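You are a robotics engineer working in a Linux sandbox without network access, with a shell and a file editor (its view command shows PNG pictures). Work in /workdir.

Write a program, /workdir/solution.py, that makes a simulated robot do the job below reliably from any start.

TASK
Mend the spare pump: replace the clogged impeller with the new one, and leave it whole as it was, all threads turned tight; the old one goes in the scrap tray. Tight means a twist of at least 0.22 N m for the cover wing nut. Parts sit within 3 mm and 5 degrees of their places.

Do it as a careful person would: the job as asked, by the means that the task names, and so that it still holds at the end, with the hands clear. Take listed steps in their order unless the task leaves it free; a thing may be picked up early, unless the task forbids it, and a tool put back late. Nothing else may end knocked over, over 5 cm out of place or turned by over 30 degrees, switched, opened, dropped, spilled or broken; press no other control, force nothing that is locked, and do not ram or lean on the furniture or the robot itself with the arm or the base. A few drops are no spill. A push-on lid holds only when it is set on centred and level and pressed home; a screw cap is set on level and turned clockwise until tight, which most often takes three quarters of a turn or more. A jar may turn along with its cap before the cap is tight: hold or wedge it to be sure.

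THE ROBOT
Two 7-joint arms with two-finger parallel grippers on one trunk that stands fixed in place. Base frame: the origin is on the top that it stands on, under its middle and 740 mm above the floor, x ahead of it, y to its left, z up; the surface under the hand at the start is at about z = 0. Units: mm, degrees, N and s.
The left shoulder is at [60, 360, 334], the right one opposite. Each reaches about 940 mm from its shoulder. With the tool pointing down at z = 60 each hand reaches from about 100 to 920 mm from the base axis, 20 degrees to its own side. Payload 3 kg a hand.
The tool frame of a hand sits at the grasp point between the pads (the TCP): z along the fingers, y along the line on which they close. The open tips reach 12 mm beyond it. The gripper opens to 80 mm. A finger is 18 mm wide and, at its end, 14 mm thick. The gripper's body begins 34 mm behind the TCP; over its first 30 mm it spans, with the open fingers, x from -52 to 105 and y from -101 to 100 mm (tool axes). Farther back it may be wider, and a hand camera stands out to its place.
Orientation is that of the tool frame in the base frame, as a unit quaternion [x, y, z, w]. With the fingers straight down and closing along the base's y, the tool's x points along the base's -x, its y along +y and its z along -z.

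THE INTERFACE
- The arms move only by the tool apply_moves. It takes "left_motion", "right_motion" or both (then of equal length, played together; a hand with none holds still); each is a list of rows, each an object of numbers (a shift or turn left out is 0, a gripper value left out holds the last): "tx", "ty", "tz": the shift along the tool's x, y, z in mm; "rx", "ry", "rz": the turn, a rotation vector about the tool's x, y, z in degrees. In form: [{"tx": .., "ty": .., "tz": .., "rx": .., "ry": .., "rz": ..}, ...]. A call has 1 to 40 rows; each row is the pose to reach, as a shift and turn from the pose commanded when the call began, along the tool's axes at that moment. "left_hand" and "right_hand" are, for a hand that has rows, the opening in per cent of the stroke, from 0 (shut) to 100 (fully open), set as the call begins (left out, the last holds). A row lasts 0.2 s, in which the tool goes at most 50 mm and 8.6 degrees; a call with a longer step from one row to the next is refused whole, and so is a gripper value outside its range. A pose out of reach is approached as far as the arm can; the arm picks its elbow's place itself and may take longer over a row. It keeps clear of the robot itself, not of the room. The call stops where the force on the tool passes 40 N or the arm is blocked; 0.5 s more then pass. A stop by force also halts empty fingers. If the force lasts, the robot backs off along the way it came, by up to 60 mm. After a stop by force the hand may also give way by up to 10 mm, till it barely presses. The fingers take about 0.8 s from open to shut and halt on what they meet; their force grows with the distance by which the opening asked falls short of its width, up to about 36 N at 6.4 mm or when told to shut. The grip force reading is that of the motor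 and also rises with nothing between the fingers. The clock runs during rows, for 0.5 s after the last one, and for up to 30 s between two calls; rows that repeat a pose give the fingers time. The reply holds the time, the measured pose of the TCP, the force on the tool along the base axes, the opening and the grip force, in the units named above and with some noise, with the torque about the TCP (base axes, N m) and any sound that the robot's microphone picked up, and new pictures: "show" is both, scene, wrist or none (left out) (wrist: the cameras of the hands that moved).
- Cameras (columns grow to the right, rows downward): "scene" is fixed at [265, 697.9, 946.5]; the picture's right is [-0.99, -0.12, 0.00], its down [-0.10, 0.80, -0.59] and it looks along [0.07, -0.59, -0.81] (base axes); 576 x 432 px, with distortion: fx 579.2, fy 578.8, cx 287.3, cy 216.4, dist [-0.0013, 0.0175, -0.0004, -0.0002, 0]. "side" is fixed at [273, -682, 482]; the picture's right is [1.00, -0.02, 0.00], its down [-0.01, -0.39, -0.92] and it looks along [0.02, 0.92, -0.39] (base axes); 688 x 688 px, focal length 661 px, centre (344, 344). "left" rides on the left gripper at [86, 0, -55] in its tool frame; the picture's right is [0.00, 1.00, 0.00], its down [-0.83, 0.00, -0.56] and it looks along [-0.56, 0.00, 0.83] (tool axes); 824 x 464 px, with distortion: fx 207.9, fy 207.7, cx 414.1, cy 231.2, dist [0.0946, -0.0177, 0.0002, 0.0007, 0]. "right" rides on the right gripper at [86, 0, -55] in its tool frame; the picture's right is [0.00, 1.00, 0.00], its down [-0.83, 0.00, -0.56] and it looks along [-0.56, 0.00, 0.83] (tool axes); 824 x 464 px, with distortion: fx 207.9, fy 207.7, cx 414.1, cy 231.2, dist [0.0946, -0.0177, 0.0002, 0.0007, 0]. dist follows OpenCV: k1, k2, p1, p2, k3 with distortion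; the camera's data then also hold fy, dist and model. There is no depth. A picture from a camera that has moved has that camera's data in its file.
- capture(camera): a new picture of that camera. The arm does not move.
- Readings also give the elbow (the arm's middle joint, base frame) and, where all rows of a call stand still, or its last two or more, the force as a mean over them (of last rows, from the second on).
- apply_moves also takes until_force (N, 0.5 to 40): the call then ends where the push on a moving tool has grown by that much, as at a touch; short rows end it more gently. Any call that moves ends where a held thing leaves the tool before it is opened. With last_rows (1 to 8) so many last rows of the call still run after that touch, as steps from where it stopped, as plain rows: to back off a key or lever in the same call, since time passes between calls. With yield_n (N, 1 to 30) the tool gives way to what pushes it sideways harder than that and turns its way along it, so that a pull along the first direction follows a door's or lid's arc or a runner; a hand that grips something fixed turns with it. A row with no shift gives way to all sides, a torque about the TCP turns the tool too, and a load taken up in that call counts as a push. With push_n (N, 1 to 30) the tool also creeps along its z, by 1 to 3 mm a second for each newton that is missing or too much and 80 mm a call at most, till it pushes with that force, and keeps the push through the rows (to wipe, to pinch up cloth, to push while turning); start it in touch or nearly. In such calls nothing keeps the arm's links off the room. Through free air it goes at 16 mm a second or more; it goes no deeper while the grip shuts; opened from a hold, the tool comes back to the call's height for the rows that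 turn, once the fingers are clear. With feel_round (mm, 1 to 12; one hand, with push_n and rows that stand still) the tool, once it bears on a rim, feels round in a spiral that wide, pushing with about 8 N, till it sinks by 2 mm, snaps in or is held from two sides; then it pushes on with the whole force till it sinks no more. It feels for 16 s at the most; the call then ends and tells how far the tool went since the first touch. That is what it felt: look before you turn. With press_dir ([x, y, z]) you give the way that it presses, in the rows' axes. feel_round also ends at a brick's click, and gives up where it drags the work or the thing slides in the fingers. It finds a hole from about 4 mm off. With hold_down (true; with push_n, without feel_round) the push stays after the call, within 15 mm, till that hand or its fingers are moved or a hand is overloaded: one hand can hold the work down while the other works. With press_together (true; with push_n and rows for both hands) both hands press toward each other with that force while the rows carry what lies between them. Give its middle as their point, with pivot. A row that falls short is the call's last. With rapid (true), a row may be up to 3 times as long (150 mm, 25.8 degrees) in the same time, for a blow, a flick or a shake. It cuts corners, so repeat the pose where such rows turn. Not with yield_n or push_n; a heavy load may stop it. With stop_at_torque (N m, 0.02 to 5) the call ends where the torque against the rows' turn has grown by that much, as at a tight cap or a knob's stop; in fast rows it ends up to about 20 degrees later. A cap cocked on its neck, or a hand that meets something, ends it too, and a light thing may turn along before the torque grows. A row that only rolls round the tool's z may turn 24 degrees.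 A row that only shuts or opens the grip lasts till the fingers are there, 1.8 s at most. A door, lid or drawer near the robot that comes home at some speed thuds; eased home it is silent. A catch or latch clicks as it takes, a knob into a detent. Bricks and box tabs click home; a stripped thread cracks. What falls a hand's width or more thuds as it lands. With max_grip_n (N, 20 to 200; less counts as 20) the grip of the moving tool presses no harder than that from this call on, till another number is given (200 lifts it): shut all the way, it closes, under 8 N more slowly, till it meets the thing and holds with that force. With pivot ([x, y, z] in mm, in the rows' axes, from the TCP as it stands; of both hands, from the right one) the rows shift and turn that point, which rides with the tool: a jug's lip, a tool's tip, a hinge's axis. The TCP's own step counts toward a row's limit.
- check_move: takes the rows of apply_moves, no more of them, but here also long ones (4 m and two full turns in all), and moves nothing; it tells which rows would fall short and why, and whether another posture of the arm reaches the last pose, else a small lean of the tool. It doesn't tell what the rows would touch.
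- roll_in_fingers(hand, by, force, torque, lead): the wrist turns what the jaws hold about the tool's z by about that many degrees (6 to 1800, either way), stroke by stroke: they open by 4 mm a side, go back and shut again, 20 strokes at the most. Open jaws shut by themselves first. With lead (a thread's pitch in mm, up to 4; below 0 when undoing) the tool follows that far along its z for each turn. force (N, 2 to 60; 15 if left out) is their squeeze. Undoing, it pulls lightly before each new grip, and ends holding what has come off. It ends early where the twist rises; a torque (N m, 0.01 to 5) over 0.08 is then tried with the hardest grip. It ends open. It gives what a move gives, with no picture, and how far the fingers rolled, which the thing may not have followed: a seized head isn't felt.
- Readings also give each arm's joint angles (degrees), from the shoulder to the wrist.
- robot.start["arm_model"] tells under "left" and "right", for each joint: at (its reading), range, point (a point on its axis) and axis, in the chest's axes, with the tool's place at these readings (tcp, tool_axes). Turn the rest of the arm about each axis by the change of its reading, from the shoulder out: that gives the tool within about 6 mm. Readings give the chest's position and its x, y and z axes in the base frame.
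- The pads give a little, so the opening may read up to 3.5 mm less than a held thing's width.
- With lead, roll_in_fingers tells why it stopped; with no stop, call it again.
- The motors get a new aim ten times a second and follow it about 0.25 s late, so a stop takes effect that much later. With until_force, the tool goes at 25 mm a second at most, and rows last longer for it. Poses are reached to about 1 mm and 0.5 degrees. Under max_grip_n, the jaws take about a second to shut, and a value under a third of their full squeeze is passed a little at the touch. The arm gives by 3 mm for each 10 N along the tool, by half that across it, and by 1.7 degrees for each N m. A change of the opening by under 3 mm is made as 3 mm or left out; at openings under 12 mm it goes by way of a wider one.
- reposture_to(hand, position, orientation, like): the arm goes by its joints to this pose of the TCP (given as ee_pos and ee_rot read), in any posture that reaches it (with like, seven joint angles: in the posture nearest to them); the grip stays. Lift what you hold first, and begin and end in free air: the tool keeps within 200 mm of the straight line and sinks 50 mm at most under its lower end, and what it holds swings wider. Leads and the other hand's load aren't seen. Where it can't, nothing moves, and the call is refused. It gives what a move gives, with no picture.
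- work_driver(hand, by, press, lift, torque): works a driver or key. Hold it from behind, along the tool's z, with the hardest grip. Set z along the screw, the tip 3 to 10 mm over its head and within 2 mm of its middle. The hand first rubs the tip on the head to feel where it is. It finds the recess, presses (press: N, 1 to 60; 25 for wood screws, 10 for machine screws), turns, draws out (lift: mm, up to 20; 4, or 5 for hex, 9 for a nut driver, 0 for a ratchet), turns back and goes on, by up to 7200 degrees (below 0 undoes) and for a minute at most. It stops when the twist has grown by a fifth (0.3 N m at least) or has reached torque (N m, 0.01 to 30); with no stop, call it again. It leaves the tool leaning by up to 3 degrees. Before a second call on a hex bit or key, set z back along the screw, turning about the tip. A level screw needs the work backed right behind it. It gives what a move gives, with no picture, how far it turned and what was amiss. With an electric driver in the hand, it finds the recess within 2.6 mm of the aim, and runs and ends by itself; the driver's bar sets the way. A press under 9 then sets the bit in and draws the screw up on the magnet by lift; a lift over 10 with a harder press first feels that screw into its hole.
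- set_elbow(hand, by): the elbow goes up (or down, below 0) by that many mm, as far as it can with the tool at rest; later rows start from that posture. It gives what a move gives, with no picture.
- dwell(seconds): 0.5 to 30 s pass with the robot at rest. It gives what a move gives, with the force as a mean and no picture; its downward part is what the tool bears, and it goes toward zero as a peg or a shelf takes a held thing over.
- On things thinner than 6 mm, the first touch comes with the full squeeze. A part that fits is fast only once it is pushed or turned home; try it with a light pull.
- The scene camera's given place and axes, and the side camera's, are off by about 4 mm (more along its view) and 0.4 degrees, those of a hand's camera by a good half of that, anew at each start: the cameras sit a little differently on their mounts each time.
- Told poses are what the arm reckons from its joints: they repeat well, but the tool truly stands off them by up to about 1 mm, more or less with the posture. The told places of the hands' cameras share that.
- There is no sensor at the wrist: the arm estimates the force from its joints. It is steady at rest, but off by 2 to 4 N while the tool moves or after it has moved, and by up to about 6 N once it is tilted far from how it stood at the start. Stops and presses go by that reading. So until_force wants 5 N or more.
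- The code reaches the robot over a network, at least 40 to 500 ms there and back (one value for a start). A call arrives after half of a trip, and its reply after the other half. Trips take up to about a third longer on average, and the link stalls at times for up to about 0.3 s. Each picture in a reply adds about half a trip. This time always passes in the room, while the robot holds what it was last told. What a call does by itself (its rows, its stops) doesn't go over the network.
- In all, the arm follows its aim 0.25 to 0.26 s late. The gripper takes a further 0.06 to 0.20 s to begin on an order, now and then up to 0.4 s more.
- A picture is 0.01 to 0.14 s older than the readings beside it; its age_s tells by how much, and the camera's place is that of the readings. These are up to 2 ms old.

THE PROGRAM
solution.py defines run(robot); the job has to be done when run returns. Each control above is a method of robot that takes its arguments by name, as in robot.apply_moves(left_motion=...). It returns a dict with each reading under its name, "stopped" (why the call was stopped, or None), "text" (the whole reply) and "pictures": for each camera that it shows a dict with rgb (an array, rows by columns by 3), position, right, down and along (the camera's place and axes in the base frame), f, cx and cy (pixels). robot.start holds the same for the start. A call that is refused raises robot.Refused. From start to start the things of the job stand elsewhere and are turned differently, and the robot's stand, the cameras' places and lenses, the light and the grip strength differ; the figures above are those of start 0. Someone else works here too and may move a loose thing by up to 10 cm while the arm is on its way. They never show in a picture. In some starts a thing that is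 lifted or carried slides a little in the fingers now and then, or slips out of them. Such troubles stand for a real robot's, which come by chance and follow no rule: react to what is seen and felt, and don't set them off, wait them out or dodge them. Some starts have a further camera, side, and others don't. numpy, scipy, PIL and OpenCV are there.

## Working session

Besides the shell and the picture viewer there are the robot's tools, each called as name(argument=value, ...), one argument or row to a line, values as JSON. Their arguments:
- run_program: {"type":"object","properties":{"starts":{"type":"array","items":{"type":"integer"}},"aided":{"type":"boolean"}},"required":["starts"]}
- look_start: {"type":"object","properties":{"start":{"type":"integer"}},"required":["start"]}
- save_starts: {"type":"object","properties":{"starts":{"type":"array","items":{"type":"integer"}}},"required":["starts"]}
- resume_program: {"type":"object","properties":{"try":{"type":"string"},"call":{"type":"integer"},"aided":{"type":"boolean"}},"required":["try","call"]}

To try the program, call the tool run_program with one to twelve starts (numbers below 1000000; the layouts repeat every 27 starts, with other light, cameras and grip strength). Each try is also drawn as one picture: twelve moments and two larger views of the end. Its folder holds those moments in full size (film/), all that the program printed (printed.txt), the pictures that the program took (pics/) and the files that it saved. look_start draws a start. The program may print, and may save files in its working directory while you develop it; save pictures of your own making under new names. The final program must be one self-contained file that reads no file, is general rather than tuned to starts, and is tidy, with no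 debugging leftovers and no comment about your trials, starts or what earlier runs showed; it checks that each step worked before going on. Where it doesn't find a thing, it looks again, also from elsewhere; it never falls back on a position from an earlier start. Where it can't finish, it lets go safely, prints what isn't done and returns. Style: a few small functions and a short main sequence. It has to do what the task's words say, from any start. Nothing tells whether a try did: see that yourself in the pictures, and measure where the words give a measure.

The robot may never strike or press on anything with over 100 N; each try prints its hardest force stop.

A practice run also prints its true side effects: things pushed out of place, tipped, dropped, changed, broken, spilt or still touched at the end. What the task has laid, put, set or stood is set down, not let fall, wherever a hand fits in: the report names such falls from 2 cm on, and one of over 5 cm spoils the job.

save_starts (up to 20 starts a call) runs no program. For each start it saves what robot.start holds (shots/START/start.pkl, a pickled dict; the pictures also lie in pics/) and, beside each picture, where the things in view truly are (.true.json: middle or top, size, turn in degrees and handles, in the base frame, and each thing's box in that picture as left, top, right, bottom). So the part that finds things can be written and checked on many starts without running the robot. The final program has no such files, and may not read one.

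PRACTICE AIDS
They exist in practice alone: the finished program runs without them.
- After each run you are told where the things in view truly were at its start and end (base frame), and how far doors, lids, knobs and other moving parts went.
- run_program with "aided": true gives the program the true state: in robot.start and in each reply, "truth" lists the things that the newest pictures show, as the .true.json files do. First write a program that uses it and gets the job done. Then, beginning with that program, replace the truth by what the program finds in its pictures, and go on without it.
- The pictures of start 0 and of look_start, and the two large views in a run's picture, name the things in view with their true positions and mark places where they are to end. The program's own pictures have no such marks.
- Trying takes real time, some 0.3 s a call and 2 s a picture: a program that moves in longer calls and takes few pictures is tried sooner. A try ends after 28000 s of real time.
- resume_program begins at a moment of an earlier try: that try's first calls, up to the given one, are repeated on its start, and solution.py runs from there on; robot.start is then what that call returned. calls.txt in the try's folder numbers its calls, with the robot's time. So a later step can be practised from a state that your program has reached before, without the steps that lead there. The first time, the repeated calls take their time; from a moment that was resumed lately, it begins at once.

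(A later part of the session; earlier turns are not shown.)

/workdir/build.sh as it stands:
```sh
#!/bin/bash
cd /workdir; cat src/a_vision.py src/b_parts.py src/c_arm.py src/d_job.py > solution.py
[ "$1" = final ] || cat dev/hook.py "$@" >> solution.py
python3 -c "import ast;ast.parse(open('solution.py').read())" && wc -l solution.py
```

```bash
cd /workdir && f() { grep -n -B$2 -A$3 -m1 "SAY" runs/$1/log.txt | sed -E "s/ t=0\.[0-9]//; s/\(right hand\)|\(left hand\)//; s/, /,/g; s/ +/ /g" | cut -c1-200; }; f 059_start272 9 3; echo; f 059_start326 7 1; echo; f 059_start277 12 6
```

```text
35- check 3: the arm would meet the robot's body; short by 21.0 mm and 0.0 degr
36- check 2: the arm would meet the robot's body; short by 9.0 mm and 0.0 degre
37- POSE new impeller clear=1 yaw=-2 tilt=0 at [138.5 -82.9 29.5]
38-#43 53.5 close_on>travel>go p=[138.7,-82.1,180.1] y=-2.7 F=[0.7,-0.6,1.2] Mz=0.0 gap=48.0 q3=47 
39-#44 59.6 close_on>travel>go p=[137.7,-83.4,57.2] y=-1.9 F=[0.6,-1.2,0.7] Mz=-0.05 gap=48.0 q3=105 
40-#45 60.4 close_on>look>look p=[137.5,-83.6,57.2] y=-1.9 F=[0.7,-1.2,0.5] Mz=-0.05 gap=48.0 q3=105 
41- FIT new impeller q=0.82 n=0 at [138.4 -83.4 0. ] yaw=27.6 tilt=0.0 err=[-0.6 0.6 0. ] eyaw=-0 tilt=0
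42-#46 61.5 pick_up>close_on>go p=[138.7,-83.2,54.3] y=-1.9 F=[0.4,-1.1,0.2] Mz=0.01 gap=48.0 q3=106 
43-#47 64.7 pick_up>close_on>push p=[138.9,-83.1,35.0] y=-1.9 F=[-0.6,-1.0,1.8] Mz=-0.02 gap=48.0 q3=159 ["right hand out of reach,approached as far as the arm can: row 5 (row 5: the arm would meet th
44: SAY Trouble: the fingers don't get round the new impeller
45-#48 65.7 regroup>go p=[138.7,-82.8,64.4] y=-1.9 F=[0.2,-1.4,-0.9] Mz=-0.1 gap=48.0 q3=123 ['right hand out of reach,approached as far as the arm can: row 1 (row 1: joint 4 at its end (1 is at the s
46-#49 68.9 regroup>go p=[138.9,-83.7,180.6] y=-2.1 F=[0.1,0.5,-1.5] Mz=-0.06 gap=48.0 q3=69 
47-#50 70.7 regroup>unwind>go p=[139.0,-83.8,400.1] y=-2.1 F=[-2.5,0.9,-0.6] Mz=-0.07 gap=48.0 q3=38 

33- POSE new impeller clear=3 yaw=88 tilt=0 at [139.7 -83.5 29.5]
34-#39 75.0 close_on>travel>go p=[139.7,-83.6,181.1] y=87.9 F=[1.1,1.2,-2.3] Mz=-0.04 gap=48.0 q3=32 
35-#40 82.1 close_on>travel>go p=[140.1,-83.2,57.5] y=87.9 F=[0.9,0.8,-3.5] Mz=-0.03 gap=48.0 q3=106 
36-#41 83.6 close_on>look>look p=[140.0,-83.3,57.6] y=87.9 F=[0.8,0.7,-3.5] Mz=-0.03 gap=48.0 q3=106 
37- FIT new impeller q=0.84 n=0 at [139.5 -83.7 0. ] yaw=27.3 tilt=0.0 err=[0.5 0.3 0. ] eyaw=-1 tilt=0
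38-#42 85.6 pick_up>close_on>go p=[139.2,-84.0,54.0] y=87.9 F=[1.8,1.1,-3.0] Mz=0.01 gap=48.0 q3=107 
39-#43 88.9 pick_up>close_on>push p=[139.7,-84.0,39.2] y=87.9 F=[1.8,0.2,-2.5] Mz=-0.06 gap=48.0 q3=151 ["right hand out of reach,approached as far as the arm can: row 4 (row 4: the arm would meet the
40: SAY Trouble: the fingers don't get round the new impeller
41-#44 90.7 regroup>go p=[138.8,-84.5,66.7] y=88.1 F=[1.7,0.3,-2.4] Mz=-0.15 gap=48.0 q3=110 ['right hand out of reach,approached as far as the arm can: row 1 (row 1: joint 4 at its end (1 is at the s

437-#375 845.5 start_thread>travel>go p=[197.1,200.6,180.9] y=89.8 F=[0.4,0.3,0.5] Mz=-0.02 gap=16.2 q3=36 
438- check 5: the arm would meet the robot's body; short by 0.0 mm and 12.0 degr
439-#378 850.2 look_from>travel>go p=[195.5,266.7,180.2] y=-170.4 F=[0.0,0.1,0.2] Mz=0.03 gap=16.2 q3=49 
440-#379 852.8 look_from>travel>go p=[194.7,267.7,144.2] y=-169.6 F=[-0.2,0.1,1.7] Mz=0.11 gap=16.2 q3=46 
441-#380 854.4 look_from>unwind>go p=[195.0,267.7,189.6] y=-169.7 F=[-0.7,0.6,0.4] Mz=-0.04 gap=16.2 q3=50 ['right hand out of reach,approached as far as the arm can: row 2 (row 2: the arm would meet 
442-#382 858.6 look_from>unwind>go p=[439.6,88.6,400.4] y=89.8 F=[-0.6,0.0,0.6] Mz=0.06 gap=16.2 q3=40 
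443-#383 861.1 look_from>unwind>reposture p=[440.0,89.9,399.6] y=90.0 F=[-0.2,-1.0,0.1] Mz=0.01 gap=16.2 q3=3 
444-#384 864.9 look_from>travel>go p=[203.5,261.3,315.6] y=-173.3 F=[-0.1,-0.1,1.1] Mz=0.17 gap=16.2 q3=18 ['right hand out of reach,approached as far as the arm can: row 13 (row 13: the arm would mee
445-#385 866.3 look_from>travel>go p=[203.6,261.6,315.8] y=-173.5 F=[0.4,-0.1,1.3] Mz=0.14 gap=16.2 q3=18 ['right hand out of reach,approached as far as the arm can: row 1 (row 1: the arm would meet t
446-#386 867.6 look_from>travel>go p=[203.6,261.6,315.8] y=-173.5 F=[0.1,0.0,1.2] Mz=0.14 gap=16.2 q3=18 ['right hand out of reach,approached as far as the arm can: row 1 (row 1: the arm would meet th
447-#387 869.0 look_from>travel>go p=[203.6,261.6,315.8] y=-173.5 F=[0.3,0.0,1.2] Mz=0.14 gap=16.2 q3=18 ['right hand out of reach,approached as far as the arm can: row 1 (row 1: the arm would meet th
448-#388 870.4 look_from>travel>go p=[203.6,261.6,315.8] y=-173.5 F=[0.2,0.1,1.3] Mz=0.15 gap=16.2 q3=18 ['right hand out of reach,approached as far as the arm can: row 1 (row 1: the arm would meet th
449: SAY Trouble: the right arm can't reach [195. 267. 314.]
450-#389 871.8 regroup>grip p=[203.6,261.6,315.8] y=-173.5 F=[0.4,-0.1,1.1] Mz=0.14 gap=16.2 q3=18 
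451-#390 873.2 regroup>go p=[203.6,261.6,315.8] y=-173.5 F=[0.1,0.1,1.0] Mz=0.15 gap=16.2 q3=18 
452-#392 877.4 start_thread>travel>go p=[195.3,199.6,180.4] y=90.4 F=[0.8,1.1,1.5] Mz=0.18 gap=16.2 q3=9 
453- check 5: the arm would meet the robot's body; short by 0.0 mm and 12.0 degr
454-#395 881.9 look_from>travel>go p=[195.4,267.5,179.6] y=-170.5 F=[0.2,-0.6,-0.1] Mz=0.06 gap=16.2 q3=23 
455-#396 884.5 look_from>travel>go p=[194.7,267.9,144.6] y=-170.1 F=[-1.0,-0.6,0.9] Mz=0.16 gap=16.2 q3=22 
```

```bash
cd /workdir && ./build.sh final && cp solution.py dev/solution_060.py && cp -r src dev/src_060 && python3 -m pyflakes solution.py 2>&1 | head; grep -nE "truth|open\(|pickle|log\(" solution.py
```

```text
1287 solution.py
python3.13: No module named pyflakes
208:        red, light, blue = np.moveaxis(np.log((self.image + 0.02) / (self.camera.wood + 0.02)), -1, 0)
```

run_program(
  starts=[400,401,402,403,404,405,406,407,408,409,410,411],
)

```text
start 400: the program ran to its end; ended at 1089 s after 526 calls; force stops 0; side effects: none; picture: runs/060_start400/film.png
truly, at the start (base frame, mm): new impeller middle [119.0, -12.0, 15.0], turned 7.0 degrees; pump cover middle [245.0, 150.0, 106.0], turned -90.0 degrees; shaft cap middle [245.0, 150.0, 105.0], turned -90.0 degrees; cover wing nut middle [245.0, 218.0, 105.0], turned -90.0 degrees; cover wing nut middle [245.0, 82.0, 105.0], turned -90.0 degrees; scrap top [280.0, -49.0, 4.0], turned -117.0 degrees; pump leaflet middle [521.0, 234.0, 133.0], turned -98.0 degrees; scrap tray middle [280.0, -49.0, 14.0], turned -117.0 degrees; spare pump body middle [258.0, 150.0, 53.0], turned -90.0 degrees
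truly, at the end (base frame, mm): new impeller middle [245.0, 150.0, 81.0], turned -90.0 degrees; pump cover middle [245.0, 150.0, 106.0], turned -90.0 degrees; shaft cap middle [245.0, 150.0, 105.0], turned -76.0 degrees; cover wing nut middle [245.0, 218.0, 105.0], turned 139.0 degrees; cover wing nut middle [245.0, 82.0, 105.0], turned -44.0 degrees; clogged impeller middle [281.0, -49.0, 19.0], turned -90.0 degrees; scrap top [280.0, -49.0, 4.0], turned -117.0 degrees; spare pump body middle [258.0, 150.0, 53.0], turned -90.0 degrees; scrap tray middle [280.0, -49.0, 14.0], turned -117.0 degrees; pump leaflet middle [521.0, 234.0, 133.0], turned -98.0 degrees; penlight middle [190.0, -210.0, 11.0], turned 1.0 degrees; grease tub middle [30.0, -170.0, 35.0], turned -86.0 degrees

start 401: the program ran to its end; ended at 905 s after 529 calls; force stops 0; side effects: none; picture: runs/060_start401/film.png
truly, at the start (base frame, mm): new impeller middle [220.0, -8.0, 15.0], turned 93.0 degrees; pump cover middle [245.0, 150.0, 106.0], turned -90.0 degrees; shaft cap middle [245.0, 150.0, 105.0], turned -90.0 degrees; cover wing nut middle [245.0, 218.0, 105.0], turned -90.0 degrees; cover wing nut middle [245.0, 82.0, 105.0], turned -90.0 degrees; scrap top [382.0, -114.0, 4.0], turned -102.0 degrees; pump leaflet middle [605.0, 57.0, 133.0], turned -82.0 degrees; scrap tray middle [382.0, -114.0, 14.0], turned -102.0 degrees; spare pump body middle [258.0, 150.0, 53.0], turned -90.0 degrees
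truly, at the end (base frame, mm): new impeller middle [245.0, 149.0, 81.0], turned 90.0 degrees; pump cover middle [245.0, 149.0, 106.0], turned -90.0 degrees; shaft cap middle [244.0, 149.0, 105.0], turned -82.0 degrees; cover wing nut middle [244.0, 217.0, 105.0], turned 136.0 degrees; cover wing nut middle [245.0, 81.0, 105.0], turned 133.0 degrees; clogged impeller middle [383.0, -113.0, 19.0], turned -150.0 degrees; scrap top [382.0, -114.0, 4.0], turned -102.0 degrees; spare pump body middle [258.0, 149.0, 53.0], turned -90.0 degrees; scrap tray middle [382.0, -114.0, 14.0], turned -102.0 degrees; pump leaflet middle [605.0, 57.0, 133.0], turned -82.0 degrees; penlight middle [190.0, -210.0, 11.0], turned 1.0 degrees; grease tub middle [30.0, -170.0, 35.0], turned -86.0 degrees
Trouble: a part slipped out of the fingers

start 402: the program ran to its end; ended at 1174 s after 548 calls; force stops 0; side effects: none; picture: runs/060_start402/film.png
truly, at the start (base frame, mm): new impeller middle [112.0, 3.0, 15.0], turned -72.0 degrees; pump cover middle [245.0, 150.0, 106.0], turned -90.0 degrees; shaft cap middle [245.0, 150.0, 105.0], turned -90.0 degrees; cover wing nut middle [245.0, 218.0, 105.0], turned -90.0 degrees; cover wing nut middle [245.0, 82.0, 105.0], turned -90.0 degrees; scrap top [441.0, -77.0, 4.0], turned -120.0 degrees; pump leaflet middle [505.0, 270.0, 133.0], turned -100.0 degrees; scrap tray middle [441.0, -77.0, 14.0], turned -120.0 degrees; spare pump body middle [258.0, 150.0, 53.0], turned -90.0 degrees
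truly, at the end (base frame, mm): new impeller middle [245.0, 150.0, 81.0], turned 149.0 degrees; pump cover middle [245.0, 149.0, 106.0], turned -90.0 degrees; shaft cap middle [245.0, 150.0, 105.0], turned -102.0 degrees; cover wing nut middle [245.0, 218.0, 105.0], turned 134.0 degrees; cover wing nut middle [245.0, 82.0, 105.0], turned -48.0 degrees; clogged impeller middle [441.0, -76.0, 19.0], turned -90.0 degrees; scrap top [441.0, -77.0, 4.0], turned -120.0 degrees; spare pump body middle [258.0, 150.0, 53.0], turned -90.0 degrees; pump leaflet middle [505.0, 270.0, 133.0], turned -100.0 degrees; scrap tray middle [441.0, -77.0, 14.0], turned -120.0 degrees; penlight middle [190.0, -210.0, 11.0], turned 1.0 degrees; grease tub middle [30.0, -170.0, 35.0], turned -86.0 degrees
Trouble: the wing nut is not where it was

start 403: the program ran to its end; ended at 840 s after 519 calls; force stops 0; side effects: none; picture: runs/060_start403/film.png
truly, at the start (base frame, mm): new impeller middle [239.0, -28.0, 15.0], turned -1.0 degrees; pump cover middle [295.0, -200.0, 106.0], turned -90.0 degrees; shaft cap middle [295.0, -200.0, 105.0], turned -90.0 degrees; cover wing nut middle [295.0, -132.0, 105.0], turned -90.0 degrees; cover wing nut middle [295.0, -268.0, 105.0], turned -90.0 degrees; scrap top [484.0, -371.0, 4.0], turned -88.0 degrees; pump leaflet middle [670.0, -173.0, 133.0], turned -88.0 degrees; spare pump body middle [309.0, -200.0, 53.0], turned -90.0 degrees; scrap tray middle [484.0, -371.0, 14.0], turned -88.0 degrees; penlight middle [240.0, -560.0, 11.0], turned 1.0 degrees; grease tub middle [80.0, -520.0, 35.0], turned -86.0 degrees
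truly, at the end (base frame, mm): new impeller middle [295.0, -200.0, 81.0], turned -30.0 degrees; pump cover middle [295.0, -199.0, 106.0], turned -89.0 degrees; shaft cap middle [295.0, -200.0, 106.0], turned -91.0 degrees; cover wing nut middle [295.0, -132.0, 105.0], turned 137.0 degrees; cover wing nut middle [295.0, -268.0, 105.0], turned 132.0 degrees; clogged impeller middle [467.0, -350.0, 19.0], turned 0.0 degrees; scrap top [484.0, -371.0, 4.0], turned -88.0 degrees; spare pump body middle [308.0, -200.0, 53.0], turned -90.0 degrees; scrap tray middle [484.0, -371.0, 14.0], turned -88.0 degrees; penlight middle [240.0, -560.0, 11.0], turned 1.0 degrees; grease tub middle [80.0, -520.0, 35.0], turned -86.0 degrees; pump leaflet middle [670.0, -173.0, 133.0], turned -88.0 degrees

start 404: the program ran to its end; ended at 1056 s after 503 calls; force stops 0; side effects: none; picture: runs/060_start404/film.png
truly, at the start (base frame, mm): new impeller middle [154.0, 6.0, 15.0], turned 111.0 degrees; pump cover middle [295.0, 150.0, 106.0], turned -90.0 degrees; shaft cap middle [295.0, 150.0, 105.0], turned -90.0 degrees; cover wing nut middle [295.0, 218.0, 105.0], turned -90.0 degrees; cover wing nut middle [295.0, 82.0, 105.0], turned -90.0 degrees; scrap top [328.0, -53.0, 4.0], turned -109.0 degrees; pump leaflet middle [619.0, 269.0, 133.0], turned -93.0 degrees; spare pump body middle [308.0, 150.0, 53.0], turned -90.0 degrees
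truly, at the end (base frame, mm): new impeller middle [295.0, 150.0, 81.0], turned 30.0 degrees; pump cover middle [295.0, 151.0, 106.0], turned -90.0 degrees; shaft cap middle [295.0, 150.0, 106.0], turned -79.0 degrees; cover wing nut middle [295.0, 218.0, 105.0], turned 131.0 degrees; cover wing nut middle [295.0, 82.0, 105.0], turned -47.0 degrees; clogged impeller middle [328.0, -52.0, 19.0], turned -90.0 degrees; scrap top [328.0, -53.0, 4.0], turned -109.0 degrees; spare pump body middle [308.0, 150.0, 53.0], turned -90.0 degrees; scrap tray middle [328.0, -53.0, 14.0], turned -109.0 degrees; penlight middle [240.0, -210.0, 11.0], turned 1.0 degrees; grease tub middle [80.0, -170.0, 35.0], turned -86.0 degrees; pump leaflet middle [619.0, 269.0, 133.0], turned -93.0 degrees
Trouble: the new impeller is not where it was

start 405: the program ran to its end; ended at 908 s after 486 calls; force stops 0; side effects: none; picture: runs/060_start405/film.png
truly, at the start (base frame, mm): new impeller middle [138.0, -53.0, 15.0], turned -27.0 degrees; pump cover middle [245.0, 150.0, 106.0], turned -90.0 degrees; shaft cap middle [245.0, 150.0, 105.0], turned -90.0 degrees; cover wing nut middle [245.0, 218.0, 105.0], turned -90.0 degrees; cover wing nut middle [245.0, 82.0, 105.0], turned -90.0 degrees; scrap top [307.0, -58.0, 4.0], turned -76.0 degrees; pump leaflet middle [567.0, 267.0, 133.0], turned -73.0 degrees; scrap tray middle [307.0, -58.0, 14.0], turned -76.0 degrees; spare pump body middle [258.0, 150.0, 53.0], turned -90.0 degrees
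truly, at the end (base frame, mm): new impeller middle [245.0, 150.0, 81.0], turned -151.0 degrees; pump cover middle [246.0, 150.0, 106.0], turned -90.0 degrees; shaft cap middle [245.0, 150.0, 105.0], turned -60.0 degrees; cover wing nut middle [245.0, 218.0, 105.0], turned 140.0 degrees; cover wing nut middle [245.0, 82.0, 105.0], turned -37.0 degrees; clogged impeller middle [308.0, -59.0, 19.0], turned -105.0 degrees; scrap top [307.0, -58.0, 4.0], turned -76.0 degrees; spare pump body middle [258.0, 150.0, 53.0], turned -90.0 degrees; scrap tray middle [307.0, -58.0, 14.0], turned -76.0 degrees; penlight middle [190.0, -210.0, 11.0], turned 1.0 degrees; grease tub middle [30.0, -170.0, 35.0], turned -86.0 degrees; pump leaflet middle [567.0, 267.0, 133.0], turned -73.0 degrees

start 406: the program ran to its end; ended at 943 s after 496 calls; force stops 0; side effects: none; picture: runs/060_start406/film.png
truly, at the start (base frame, mm): new impeller middle [124.0, 36.0, 15.0], turned 54.0 degrees; pump cover middle [295.0, 200.0, 106.0], turned -90.0 degrees; shaft cap middle [295.0, 200.0, 105.0], turned -90.0 degrees; cover wing nut middle [295.0, 268.0, 105.0], turned -90.0 degrees; cover wing nut middle [295.0, 132.0, 105.0], turned -90.0 degrees; scrap top [438.0, -15.0, 4.0], turned -92.0 degrees; pump leaflet middle [622.0, 198.0, 133.0], turned -91.0 degrees; scrap tray middle [438.0, -15.0, 14.0], turned -92.0 degrees; spare pump body middle [308.0, 200.0, 53.0], turned -90.0 degrees
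truly, at the end (base frame, mm): new impeller middle [295.0, 200.0, 81.0], turned -30.0 degrees; pump cover middle [295.0, 200.0, 106.0], turned -90.0 degrees; shaft cap middle [295.0, 200.0, 105.0], turned -60.0 degrees; cover wing nut middle [295.0, 268.0, 105.0], turned 130.0 degrees; cover wing nut middle [294.0, 132.0, 105.0], turned -46.0 degrees; clogged impeller middle [440.0, -16.0, 19.0], turned -135.0 degrees; scrap top [438.0, -15.0, 4.0], turned -92.0 degrees; spare pump body middle [308.0, 200.0, 53.0], turned -90.0 degrees; scrap tray middle [438.0, -15.0, 14.0], turned -92.0 degrees; pump leaflet middle [622.0, 198.0, 133.0], turned -91.0 degrees; penlight middle [240.0, -160.0, 11.0], turned 1.0 degrees; grease tub middle [80.0, -120.0, 35.0], turned -86.0 degrees

start 407: the program ran to its end; ended at 1160 s after 540 calls; force stops 0; side effects: none; picture: runs/060_start407/film.png
truly, at the start (base frame, mm): new impeller middle [139.0, -84.0, 15.0], turned -174.0 degrees; pump cover middle [195.0, 150.0, 106.0], turned -90.0 degrees; shaft cap middle [195.0, 150.0, 105.0], turned -90.0 degrees; cover wing nut middle [195.0, 218.0, 105.0], turned -90.0 degrees; cover wing nut middle [195.0, 82.0, 105.0], turned -90.0 degrees; scrap top [260.0, -103.0, 4.0], turned -92.0 degrees; pump leaflet middle [522.0, 96.0, 133.0], turned -98.0 degrees
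truly, at the end (base frame, mm): new impeller middle [195.0, 150.0, 81.0], turned 150.0 degrees; pump cover middle [195.0, 150.0, 106.0], turned -90.0 degrees; shaft cap middle [195.0, 150.0, 105.0], turned -89.0 degrees; cover wing nut middle [195.0, 218.0, 105.0], turned 126.0 degrees; cover wing nut middle [194.0, 82.0, 105.0], turned -48.0 degrees; clogged impeller middle [259.0, -102.0, 19.0], turned -90.0 degrees; scrap top [260.0, -102.0, 4.0], turned -92.0 degrees; spare pump body middle [208.0, 150.0, 53.0], turned -90.0 degrees; scrap tray middle [260.0, -102.0, 14.0], turned -92.0 degrees; pump leaflet middle [522.0, 96.0, 133.0], turned -98.0 degrees; penlight middle [140.0, -210.0, 11.0], turned 1.0 degrees; grease tub middle [-20.0, -170.0, 35.0], turned -86.0 degrees
Trouble: the fingers don't get round the new impeller
Trouble: the hand has no room to circle a wing nut

start 408: the program ran to its end; ended at 933 s after 461 calls; force stops 0; side effects: none; picture: runs/060_start408/film.png
truly, at the start (base frame, mm): new impeller middle [223.0, -61.0, 15.0], turned -81.0 degrees; pump cover middle [295.0, 150.0, 106.0], turned -90.0 degrees; shaft cap middle [295.0, 150.0, 105.0], turned -90.0 degrees; cover wing nut middle [295.0, 218.0, 105.0], turned -90.0 degrees; cover wing nut middle [295.0, 82.0, 105.0], turned -90.0 degrees; scrap top [427.0, -68.0, 4.0], turned -85.0 degrees; scrap tray middle [427.0, -68.0, 14.0], turned -85.0 degrees; pump leaflet middle [648.0, 115.0, 133.0], turned -84.0 degrees; spare pump body middle [308.0, 150.0, 53.0], turned -90.0 degrees
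truly, at the end (base frame, mm): new impeller middle [295.0, 150.0, 81.0], turned -90.0 degrees; pump cover middle [295.0, 149.0, 106.0], turned -90.0 degrees; shaft cap middle [295.0, 150.0, 105.0], turned -64.0 degrees; cover wing nut middle [295.0, 218.0, 105.0], turned 135.0 degrees; cover wing nut middle [294.0, 82.0, 105.0], turned -51.0 degrees; clogged impeller middle [427.0, -68.0, 19.0], turned -135.0 degrees; scrap top [428.0, -68.0, 4.0], turned -85.0 degrees; spare pump body middle [308.0, 150.0, 53.0], turned -90.0 degrees; scrap tray middle [428.0, -68.0, 14.0], turned -85.0 degrees; pump leaflet middle [648.0, 115.0, 133.0], turned -84.0 degrees; penlight middle [240.0, -210.0, 11.0], turned 1.0 degrees; grease tub middle [80.0, -170.0, 35.0], turned -86.0 degrees

start 409: the program ran to its end; ended at 874 s after 517 calls; force stops 0; side effects: none; picture: runs/060_start409/film.png
truly, at the start (base frame, mm): new impeller middle [218.0, 48.0, 15.0], turned -136.0 degrees; pump cover middle [245.0, 200.0, 106.0], turned -90.0 degrees; shaft cap middle [245.0, 200.0, 105.0], turned -90.0 degrees; cover wing nut middle [245.0, 268.0, 105.0], turned -90.0 degrees; cover wing nut middle [245.0, 132.0, 105.0], turned -90.0 degrees; clogged impeller middle [245.0, 200.0, 81.0], turned -90.0 degrees; scrap top [345.0, -30.0, 4.0], turned -90.0 degrees; pump leaflet middle [577.0, 207.0, 133.0], turned -75.0 degrees; scrap tray middle [345.0, -30.0, 14.0], turned -90.0 degrees; spare pump body middle [258.0, 200.0, 53.0], turned -90.0 degrees
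truly, at the end (base frame, mm): new impeller middle [244.0, 199.0, 81.0], turned -150.0 degrees; pump cover middle [245.0, 201.0, 106.0], turned -90.0 degrees; shaft cap middle [245.0, 200.0, 105.0], turned -59.0 degrees; cover wing nut middle [245.0, 268.0, 105.0], turned 138.0 degrees; cover wing nut middle [245.0, 132.0, 105.0], turned -47.0 degrees; clogged impeller middle [346.0, -30.0, 19.0], turned -120.0 degrees; scrap top [345.0, -30.0, 4.0], turned -90.0 degrees; spare pump body middle [258.0, 200.0, 53.0], turned -90.0 degrees; scrap tray middle [345.0, -30.0, 14.0], turned -90.0 degrees; pump leaflet middle [577.0, 207.0, 133.0], turned -75.0 degrees; penlight middle [190.0, -160.0, 11.0], turned 1.0 degrees; grease tub middle [30.0, -120.0, 35.0], turned -86.0 degrees

start 410: the program ran to its end; ended at 949 s after 505 calls; force stops 0; side effects: none; picture: runs/060_start410/film.png
truly, at the start (base frame, mm): new impeller middle [239.0, 53.0, 15.0], turned 13.0 degrees; pump cover middle [295.0, 200.0, 106.0], turned -90.0 degrees; cover wing nut middle [295.0, 268.0, 105.0], turned -90.0 degrees; cover wing nut middle [295.0, 132.0, 105.0], turned -90.0 degrees; scrap top [409.0, -72.0, 4.0], turned -106.0 degrees; pump leaflet middle [532.0, 278.0, 133.0], turned -94.0 degrees; scrap tray middle [409.0, -72.0, 14.0], turned -106.0 degrees; spare pump body middle [308.0, 200.0, 53.0], turned -90.0 degrees
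truly, at the end (base frame, mm): new impeller middle [296.0, 199.0, 81.0], turned 29.0 degrees; pump cover middle [296.0, 200.0, 106.0], turned -91.0 degrees; shaft cap middle [295.0, 199.0, 105.0], turned -79.0 degrees; cover wing nut middle [296.0, 267.0, 105.0], turned 119.0 degrees; cover wing nut middle [294.0, 131.0, 105.0], turned -49.0 degrees; clogged impeller middle [410.0, -71.0, 19.0], turned -90.0 degrees; scrap top [409.0, -72.0, 4.0], turned -106.0 degrees; spare pump body middle [309.0, 199.0, 53.0], turned -91.0 degrees; pump leaflet middle [532.0, 278.0, 133.0], turned -94.0 degrees; scrap tray middle [409.0, -72.0, 14.0], turned -106.0 degrees; penlight middle [240.0, -160.0, 11.0], turned 1.0 degrees; grease tub middle [80.0, -120.0, 35.0], turned -86.0 degrees

start 411: the program ran to its end; ended at 1013 s after 485 calls; force stops 0; side effects: none; picture: runs/060_start411/film.png
truly, at the start (base frame, mm): new impeller middle [248.0, 4.0, 15.0], turned -107.0 degrees; pump cover middle [295.0, 200.0, 106.0], turned -90.0 degrees; shaft cap middle [295.0, 200.0, 105.0], turned -90.0 degrees; cover wing nut middle [295.0, 268.0, 105.0], turned -90.0 degrees; cover wing nut middle [295.0, 132.0, 105.0], turned -90.0 degrees; scrap top [472.0, -34.0, 4.0], turned -76.0 degrees; pump leaflet middle [579.0, 325.0, 133.0], turned -92.0 degrees; scrap tray middle [472.0, -34.0, 14.0], turned -76.0 degrees; spare pump body middle [308.0, 200.0, 53.0], turned -90.0 degrees
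truly, at the end (base frame, mm): new impeller middle [295.0, 200.0, 81.0], turned -90.0 degrees; pump cover middle [294.0, 200.0, 106.0], turned -90.0 degrees; shaft cap middle [295.0, 200.0, 105.0], turned -58.0 degrees; cover wing nut middle [295.0, 268.0, 105.0], turned 130.0 degrees; cover wing nut middle [294.0, 132.0, 105.0], turned -40.0 degrees; scrap top [472.0, -34.0, 4.0], turned -76.0 degrees; spare pump body middle [308.0, 200.0, 53.0], turned -90.0 degrees; scrap tray middle [472.0, -34.0, 14.0], turned -76.0 degrees; pump leaflet middle [579.0, 325.0, 133.0], turned -92.0 degrees; penlight middle [240.0, -160.0, 11.0], turned 1.0 degrees; grease tub middle [80.0, -120.0, 35.0], turned -86.0 degrees
```

View /workdir/runs/060_start411/film.png

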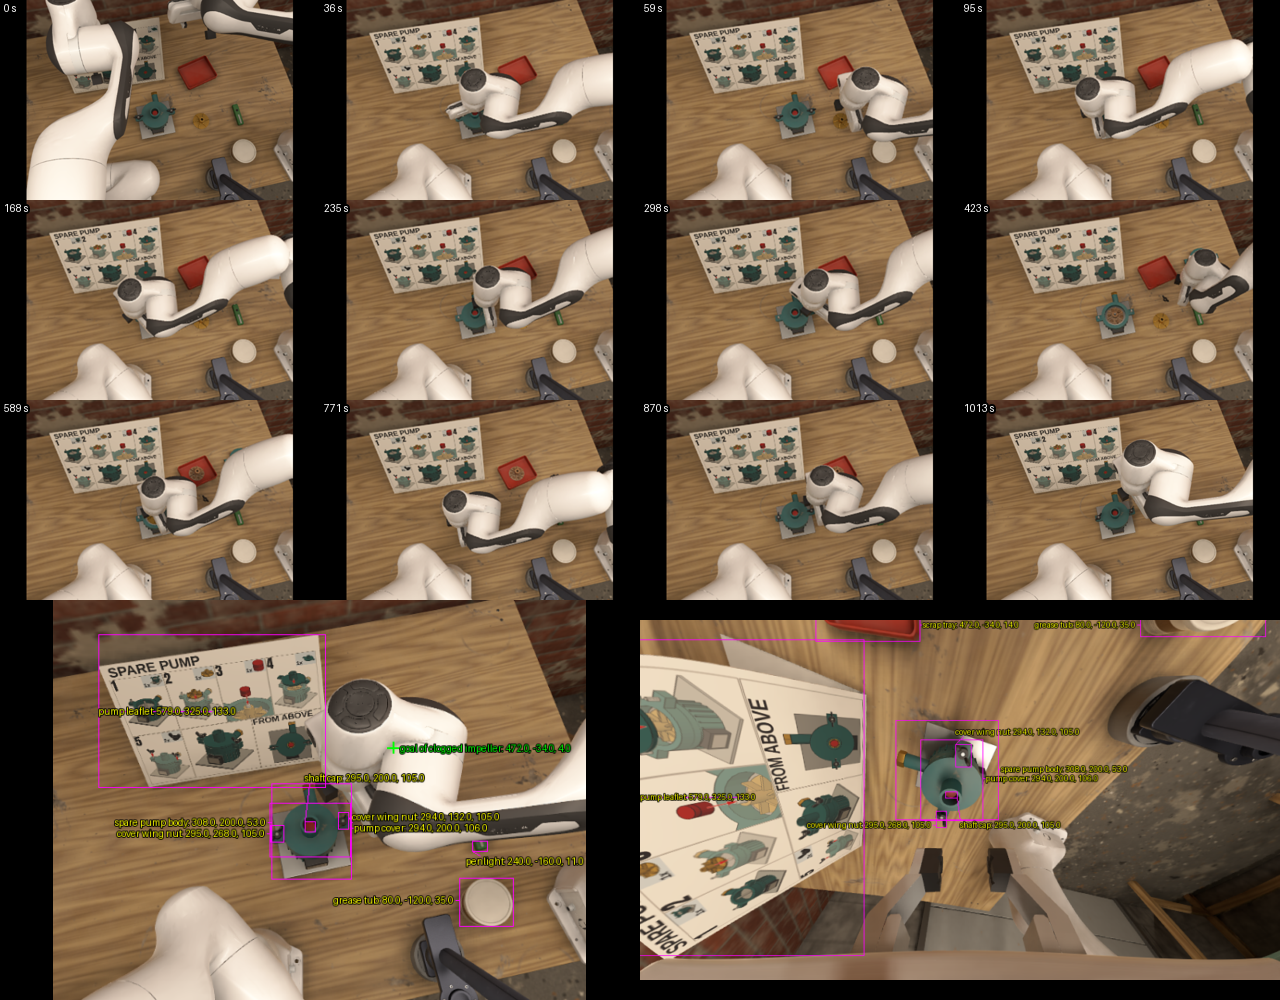

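```bash
cd /workdir; ls runs/060_start411/pics/*.png | wc -l; ls runs/060_start411/pics/*.png | tail -4; ls runs/060_start411/film; tail -3 runs/060_start411/calls.txt | cut -c1-200; cat runs/060_start411/printed.txt
```

```text
83
runs/060_start411/pics/480_right.png
runs/060_start411/pics/508_right.png
runs/060_start411/pics/513_right.png
runs/060_start411/pics/516_right.png
00_0s.png
01_36s.png
02_59s.png
03_95s.png
04_168s.png
05_235s.png
06_298s.png
07_423s.png
08_589s.png
09_771s.png
10_870s.png
11_1013s.png
483 1010.5 s apply_moves
484 1010.8 s check_move
485 1013.1 s apply_moves
```

```bash
cd /workdir && for r in runs/059_start*; do echo ${r#*start} $(awk '/tighten>roll/{match($0,/Mz=[-0-9.]+/); s=s" "substr($0,RSTART+3,RLENGTH-3); n++; next} n{k=split(s,a," "); printf "[idle %s, last %s %s %s] ", a[1], a[k-3], a[k-2], a[k-1]; s=""; n=0}' $r/log.txt); done; cmp solution.py dev/solution_060.py && echo same
```

```text
272 [idle -0.07, last 0.6 0.72 0.64] [idle -0.08, last 0.5 0.66 0.71]
277 [idle 0.07, last 0.53 0.74 0.83] [idle 0.11, last 0.62 0.65 0.95]
278 [idle 0.07, last 0.52 0.8 0.75] [idle 0.12, last 0.83 0.82 1.09]
283 [idle -0.05, last 0.36 0.76 0.8] [idle -0.06, last 0.68 0.52 0.96]
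284 [idle -0.02, last 0.41 0.57 0.53] [idle -0.1, last 0.29 0.52 0.71]
286 [idle 0.29, last 1.01 0.88 0.98] [idle 0.18, last 0.62 0.89 0.85]
292 [idle -0.18, last 0.48 0.56 0.61] [idle -0.15, last 0.53 0.41 0.72]
297 [idle -0.08, last 0.48 0.65 0.66] [idle -0.02, last 0.59 0.7 0.82]
299 [idle -0.04, last 0.21 0.44 0.72] [idle 0.02, last 0.52 0.59 0.67]
326 [idle 0.14, last 0.59 0.71 0.95] [idle -0.02, last 0.61 0.61 0.65]
same
```

run_program(
  starts=[412,413,414,415,416,417,418,419],
)

```text
start 412: the program ran to its end; ended at 1084 s after 526 calls; force stops 0; side effects: none; picture: runs/061_start412/film.png
truly, at the start (base frame, mm): new impeller middle [119.0, -11.0, 15.0], turned -34.0 degrees; pump cover middle [195.0, 200.0, 106.0], turned -90.0 degrees; shaft cap middle [195.0, 200.0, 105.0], turned -90.0 degrees; cover wing nut middle [195.0, 268.0, 105.0], turned -90.0 degrees; cover wing nut middle [195.0, 132.0, 105.0], turned -90.0 degrees; scrap top [272.0, 10.0, 4.0], turned -96.0 degrees; pump leaflet middle [557.0, 267.0, 133.0], turned -79.0 degrees; scrap tray middle [272.0, 10.0, 14.0], turned -96.0 degrees
truly, at the end (base frame, mm): new impeller middle [195.0, 200.0, 81.0], turned -150.0 degrees; pump cover middle [196.0, 201.0, 106.0], turned -90.0 degrees; shaft cap middle [195.0, 200.0, 105.0], turned -78.0 degrees; cover wing nut middle [195.0, 268.0, 105.0], turned 144.0 degrees; cover wing nut middle [195.0, 132.0, 105.0], turned -49.0 degrees; clogged impeller middle [272.0, 10.0, 19.0], turned -90.0 degrees; scrap top [272.0, 10.0, 4.0], turned -96.0 degrees; spare pump body middle [208.0, 200.0, 53.0], turned -90.0 degrees; scrap tray middle [272.0, 10.0, 14.0], turned -96.0 degrees; penlight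 middle [140.0, -160.0, 11.0], turned 1.0 degrees; grease tub middle [-20.0, -120.0, 35.0], turned -86.0 degrees; pump leaflet middle [557.0, 267.0, 133.0], turned -79.0 degrees
Trouble: the right arm can't reach [196. 269. 314.]

start 413: the program ran to its end; ended at 848 s after 473 calls; force stops 0; side effects: none; picture: runs/061_start413/film.png
truly, at the start (base frame, mm): new impeller middle [237.0, 44.0, 15.0], turned 10.0 degrees; pump cover middle [295.0, 200.0, 106.0], turned -90.0 degrees; shaft cap middle [295.0, 200.0, 105.0], turned -90.0 degrees; cover wing nut middle [295.0, 268.0, 105.0], turned -90.0 degrees; cover wing nut middle [295.0, 132.0, 105.0], turned -90.0 degrees; scrap top [403.0, -18.0, 4.0], turned -86.0 degrees; pump leaflet middle [604.0, 200.0, 133.0], turned -91.0 degrees; scrap tray middle [403.0, -18.0, 14.0], turned -86.0 degrees; spare pump body middle [308.0, 200.0, 53.0], turned -90.0 degrees
truly, at the end (base frame, mm): new impeller middle [295.0, 199.0, 81.0], turned 30.0 degrees; pump cover middle [295.0, 200.0, 106.0], turned -90.0 degrees; shaft cap middle [295.0, 199.0, 105.0], turned -65.0 degrees; cover wing nut middle [294.0, 267.0, 105.0], turned 127.0 degrees; cover wing nut middle [295.0, 132.0, 105.0], turned -52.0 degrees; clogged impeller middle [406.0, -16.0, 19.0], turned -120.0 degrees; scrap top [404.0, -17.0, 4.0], turned -86.0 degrees; spare pump body middle [308.0, 200.0, 53.0], turned -90.0 degrees; scrap tray middle [404.0, -17.0, 14.0], turned -86.0 degrees; pump leaflet middle [604.0, 200.0, 133.0], turned -91.0 degrees; penlight middle [240.0, -160.0, 11.0], turned 1.0 degrees; grease tub middle [80.0, -120.0, 35.0], turned -86.0 degrees

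start 414: the program ran to its end; ended at 1027 s after 539 calls; force stops 0; side effects: none; picture: runs/061_start414/film.png
truly, at the start (base frame, mm): new impeller middle [114.0, -15.0, 15.0], turned 76.0 degrees; pump cover middle [245.0, 150.0, 106.0], turned -90.0 degrees; shaft cap middle [245.0, 150.0, 105.0], turned -90.0 degrees; cover wing nut middle [245.0, 218.0, 105.0], turned -90.0 degrees; cover wing nut middle [245.0, 82.0, 105.0], turned -90.0 degrees; scrap top [382.0, -68.0, 4.0], turned -70.0 degrees; pump leaflet middle [518.0, 257.0, 133.0], turned -87.0 degrees; scrap tray middle [382.0, -68.0, 14.0], turned -70.0 degrees
truly, at the end (base frame, mm): new impeller middle [245.0, 151.0, 81.0], turned -90.0 degrees; pump cover middle [245.0, 150.0, 106.0], turned -90.0 degrees; shaft cap middle [245.0, 150.0, 105.0], turned -105.0 degrees; cover wing nut middle [245.0, 218.0, 105.0], turned -36.0 degrees; cover wing nut middle [245.0, 82.0, 105.0], turned -50.0 degrees; clogged impeller middle [383.0, -67.0, 19.0], turned -105.0 degrees; scrap top [382.0, -68.0, 4.0], turned -70.0 degrees; spare pump body middle [259.0, 150.0, 53.0], turned -90.0 degrees; scrap tray middle [382.0, -68.0, 14.0], turned -70.0 degrees; pump leaflet middle [518.0, 257.0, 133.0], turned -87.0 degrees; penlight middle [190.0, -210.0, 11.0], turned 1.0 degrees; grease tub middle [30.0, -170.0, 35.0], turned -86.0 degrees
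Trouble: the new impeller is not where it was
Trouble: a part slipped out of the fingers
Trouble: a part slipped out of the fingers

start 415: the program ran to its end; ended at 937 s after 475 calls; force stops 0; side effects: none; picture: runs/061_start415/film.png
truly, at the start (base frame, mm): new impeller middle [149.0, -61.0, 15.0], turned -67.0 degrees; pump cover middle [245.0, 150.0, 106.0], turned -90.0 degrees; shaft cap middle [245.0, 150.0, 105.0], turned -90.0 degrees; cover wing nut middle [245.0, 218.0, 105.0], turned -90.0 degrees; cover wing nut middle [245.0, 82.0, 105.0], turned -90.0 degrees; scrap top [354.0, -107.0, 4.0], turned -118.0 degrees; pump leaflet middle [557.0, 259.0, 133.0], turned -95.0 degrees; scrap tray middle [354.0, -107.0, 14.0], turned -118.0 degrees
truly, at the end (base frame, mm): new impeller middle [244.0, 150.0, 81.0], turned -150.0 degrees; pump cover middle [244.0, 149.0, 106.0], turned -90.0 degrees; shaft cap middle [245.0, 149.0, 105.0], turned -87.0 degrees; cover wing nut middle [245.0, 217.0, 105.0], turned 132.0 degrees; cover wing nut middle [244.0, 81.0, 105.0], turned -42.0 degrees; scrap top [355.0, -107.0, 4.0], turned -118.0 degrees; spare pump body middle [258.0, 149.0, 53.0], turned -90.0 degrees; scrap tray middle [355.0, -107.0, 14.0], turned -118.0 degrees; penlight middle [190.0, -210.0, 11.0], turned 1.0 degrees; pump leaflet middle [557.0, 259.0, 133.0], turned -95.0 degrees; grease tub middle [30.0, -170.0, 35.0], turned -86.0 degrees

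start 416: the program ran to its end; ended at 873 s after 511 calls; force stops 0; side effects: none; picture: runs/061_start416/film.png
truly, at the start (base frame, mm): new impeller middle [213.0, -11.0, 15.0], turned 138.0 degrees; pump cover middle [245.0, 150.0, 106.0], turned -90.0 degrees; shaft cap middle [245.0, 150.0, 105.0], turned -90.0 degrees; cover wing nut middle [245.0, 218.0, 105.0], turned -90.0 degrees; cover wing nut middle [245.0, 82.0, 105.0], turned -90.0 degrees; scrap top [393.0, -92.0, 4.0], turned -83.0 degrees; pump leaflet middle [591.0, 74.0, 133.0], turned -88.0 degrees; scrap tray middle [393.0, -92.0, 14.0], turned -83.0 degrees
truly, at the end (base frame, mm): new impeller middle [245.0, 150.0, 81.0], turned 149.0 degrees; pump cover middle [245.0, 150.0, 106.0], turned -91.0 degrees; shaft cap middle [245.0, 150.0, 105.0], turned -63.0 degrees; cover wing nut middle [245.0, 218.0, 105.0], turned -51.0 degrees; cover wing nut middle [245.0, 82.0, 105.0], turned 138.0 degrees; clogged impeller middle [394.0, -90.0, 19.0], turned -180.0 degrees; scrap top [393.0, -92.0, 4.0], turned -83.0 degrees; spare pump body middle [258.0, 150.0, 53.0], turned -90.0 degrees; scrap tray middle [393.0, -92.0, 14.0], turned -83.0 degrees; pump leaflet middle [591.0, 74.0, 133.0], turned -88.0 degrees; penlight middle [190.0, -210.0, 11.0], turned 1.0 degrees; grease tub middle [30.0, -170.0, 35.0], turned -86.0 degrees

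start 417: the program ran to its end; ended at 1021 s after 562 calls; force stops 0; side effects: none; picture: runs/061_start417/film.png
truly, at the start (base frame, mm): new impeller middle [86.0, 186.0, 15.0], turned 5.0 degrees; pump cover middle [245.0, 200.0, 106.0], turned -90.0 degrees; shaft cap middle [245.0, 200.0, 105.0], turned -90.0 degrees; cover wing nut middle [245.0, 268.0, 105.0], turned -90.0 degrees; cover wing nut middle [245.0, 132.0, 105.0], turned -90.0 degrees; scrap top [263.0, 6.0, 4.0], turned -66.0 degrees; pump leaflet middle [576.0, 268.0, 133.0], turned -86.0 degrees; scrap tray middle [263.0, 6.0, 14.0], turned -66.0 degrees
truly, at the end (base frame, mm): new impeller middle [245.0, 199.0, 81.0], turned -30.0 degrees; pump cover middle [245.0, 200.0, 106.0], turned -90.0 degrees; shaft cap middle [245.0, 200.0, 105.0], turned -61.0 degrees; cover wing nut middle [245.0, 268.0, 105.0], turned 138.0 degrees; cover wing nut middle [245.0, 132.0, 105.0], turned -43.0 degrees; clogged impeller middle [264.0, 6.0, 19.0], turned -89.0 degrees; scrap top [263.0, 6.0, 4.0], turned -66.0 degrees; spare pump body middle [258.0, 200.0, 53.0], turned -90.0 degrees; scrap tray middle [263.0, 6.0, 14.0], turned -66.0 degrees; pump leaflet middle [576.0, 268.0, 133.0], turned -86.0 degrees; penlight middle [190.0, -160.0, 11.0], turned 1.0 degrees; grease tub middle [30.0, -120.0, 35.0], turned -86.0 degrees
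Trouble: the wing nut is not where it was

start 418: the program ran to its end; ended at 1218 s after 572 calls; force stops 0; side effects: none; picture: runs/061_start418/film.png
truly, at the start (base frame, mm): new impeller middle [98.0, 98.0, 15.0], turned 10.0 degrees; pump cover middle [295.0, 200.0, 106.0], turned -90.0 degrees; shaft cap middle [295.0, 200.0, 105.0], turned -90.0 degrees; cover wing nut middle [295.0, 268.0, 105.0], turned -90.0 degrees; cover wing nut middle [295.0, 132.0, 105.0], turned -90.0 degrees; scrap top [332.0, 1.0, 4.0], turned -109.0 degrees; pump leaflet middle [609.0, 200.0, 133.0], turned -89.0 degrees; spare pump body middle [308.0, 200.0, 53.0], turned -90.0 degrees; scrap tray middle [332.0, 1.0, 14.0], turned -109.0 degrees
truly, at the end (base frame, mm): new impeller middle [295.0, 200.0, 81.0], turned -30.0 degrees; pump cover middle [295.0, 200.0, 106.0], turned -90.0 degrees; shaft cap middle [295.0, 200.0, 105.0], turned -133.0 degrees; cover wing nut middle [295.0, 268.0, 105.0], turned 131.0 degrees; cover wing nut middle [295.0, 132.0, 105.0], turned -49.0 degrees; clogged impeller middle [331.0, 2.0, 19.0], turned -90.0 degrees; scrap top [332.0, 1.0, 4.0], turned -109.0 degrees; spare pump body middle [308.0, 200.0, 53.0], turned -90.0 degrees; scrap tray middle [332.0, 1.0, 14.0], turned -109.0 degrees; pump leaflet middle [609.0, 200.0, 133.0], turned -89.0 degrees; penlight middle [240.0, -160.0, 11.0], turned 1.0 degrees; grease tub middle [80.0, -120.0, 35.0], turned -86.0 degrees
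Trouble: a part slipped out of the fingers
Trouble: a part slipped out of the fingers

start 419: the program ran to its end; ended at 1072 s after 516 calls; force stops 0; side effects: none; picture: runs/061_start419/film.png
truly, at the start (base frame, mm): new impeller middle [144.0, -96.0, 15.0], turned 146.0 degrees; pump cover middle [195.0, 150.0, 106.0], turned -90.0 degrees; shaft cap middle [195.0, 150.0, 105.0], turned -90.0 degrees; cover wing nut middle [195.0, 218.0, 105.0], turned -90.0 degrees; cover wing nut middle [195.0, 82.0, 105.0], turned -90.0 degrees; scrap top [278.0, -72.0, 4.0], turned -98.0 degrees; pump leaflet middle [521.0, 201.0, 133.0], turned -99.0 degrees; scrap tray middle [278.0, -72.0, 14.0], turned -98.0 degrees
truly, at the end (base frame, mm): new impeller middle [195.0, 150.0, 81.0], turned 91.0 degrees; pump cover middle [195.0, 151.0, 106.0], turned -89.0 degrees; shaft cap middle [195.0, 150.0, 105.0], turned -90.0 degrees; cover wing nut middle [195.0, 218.0, 105.0], turned 139.0 degrees; cover wing nut middle [195.0, 82.0, 105.0], turned -46.0 degrees; clogged impeller middle [277.0, -71.0, 19.0], turned -90.0 degrees; scrap top [278.0, -72.0, 4.0], turned -98.0 degrees; spare pump body middle [208.0, 150.0, 53.0], turned -90.0 degrees; scrap tray middle [278.0, -72.0, 14.0], turned -98.0 degrees; pump leaflet middle [521.0, 201.0, 133.0], turned -99.0 degrees; penlight middle [140.0, -210.0, 11.0], turned 1.0 degrees; grease tub middle [-20.0, -170.0, 35.0], turned -86.0 degrees
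Trouble: a part slipped out of the fingers
```

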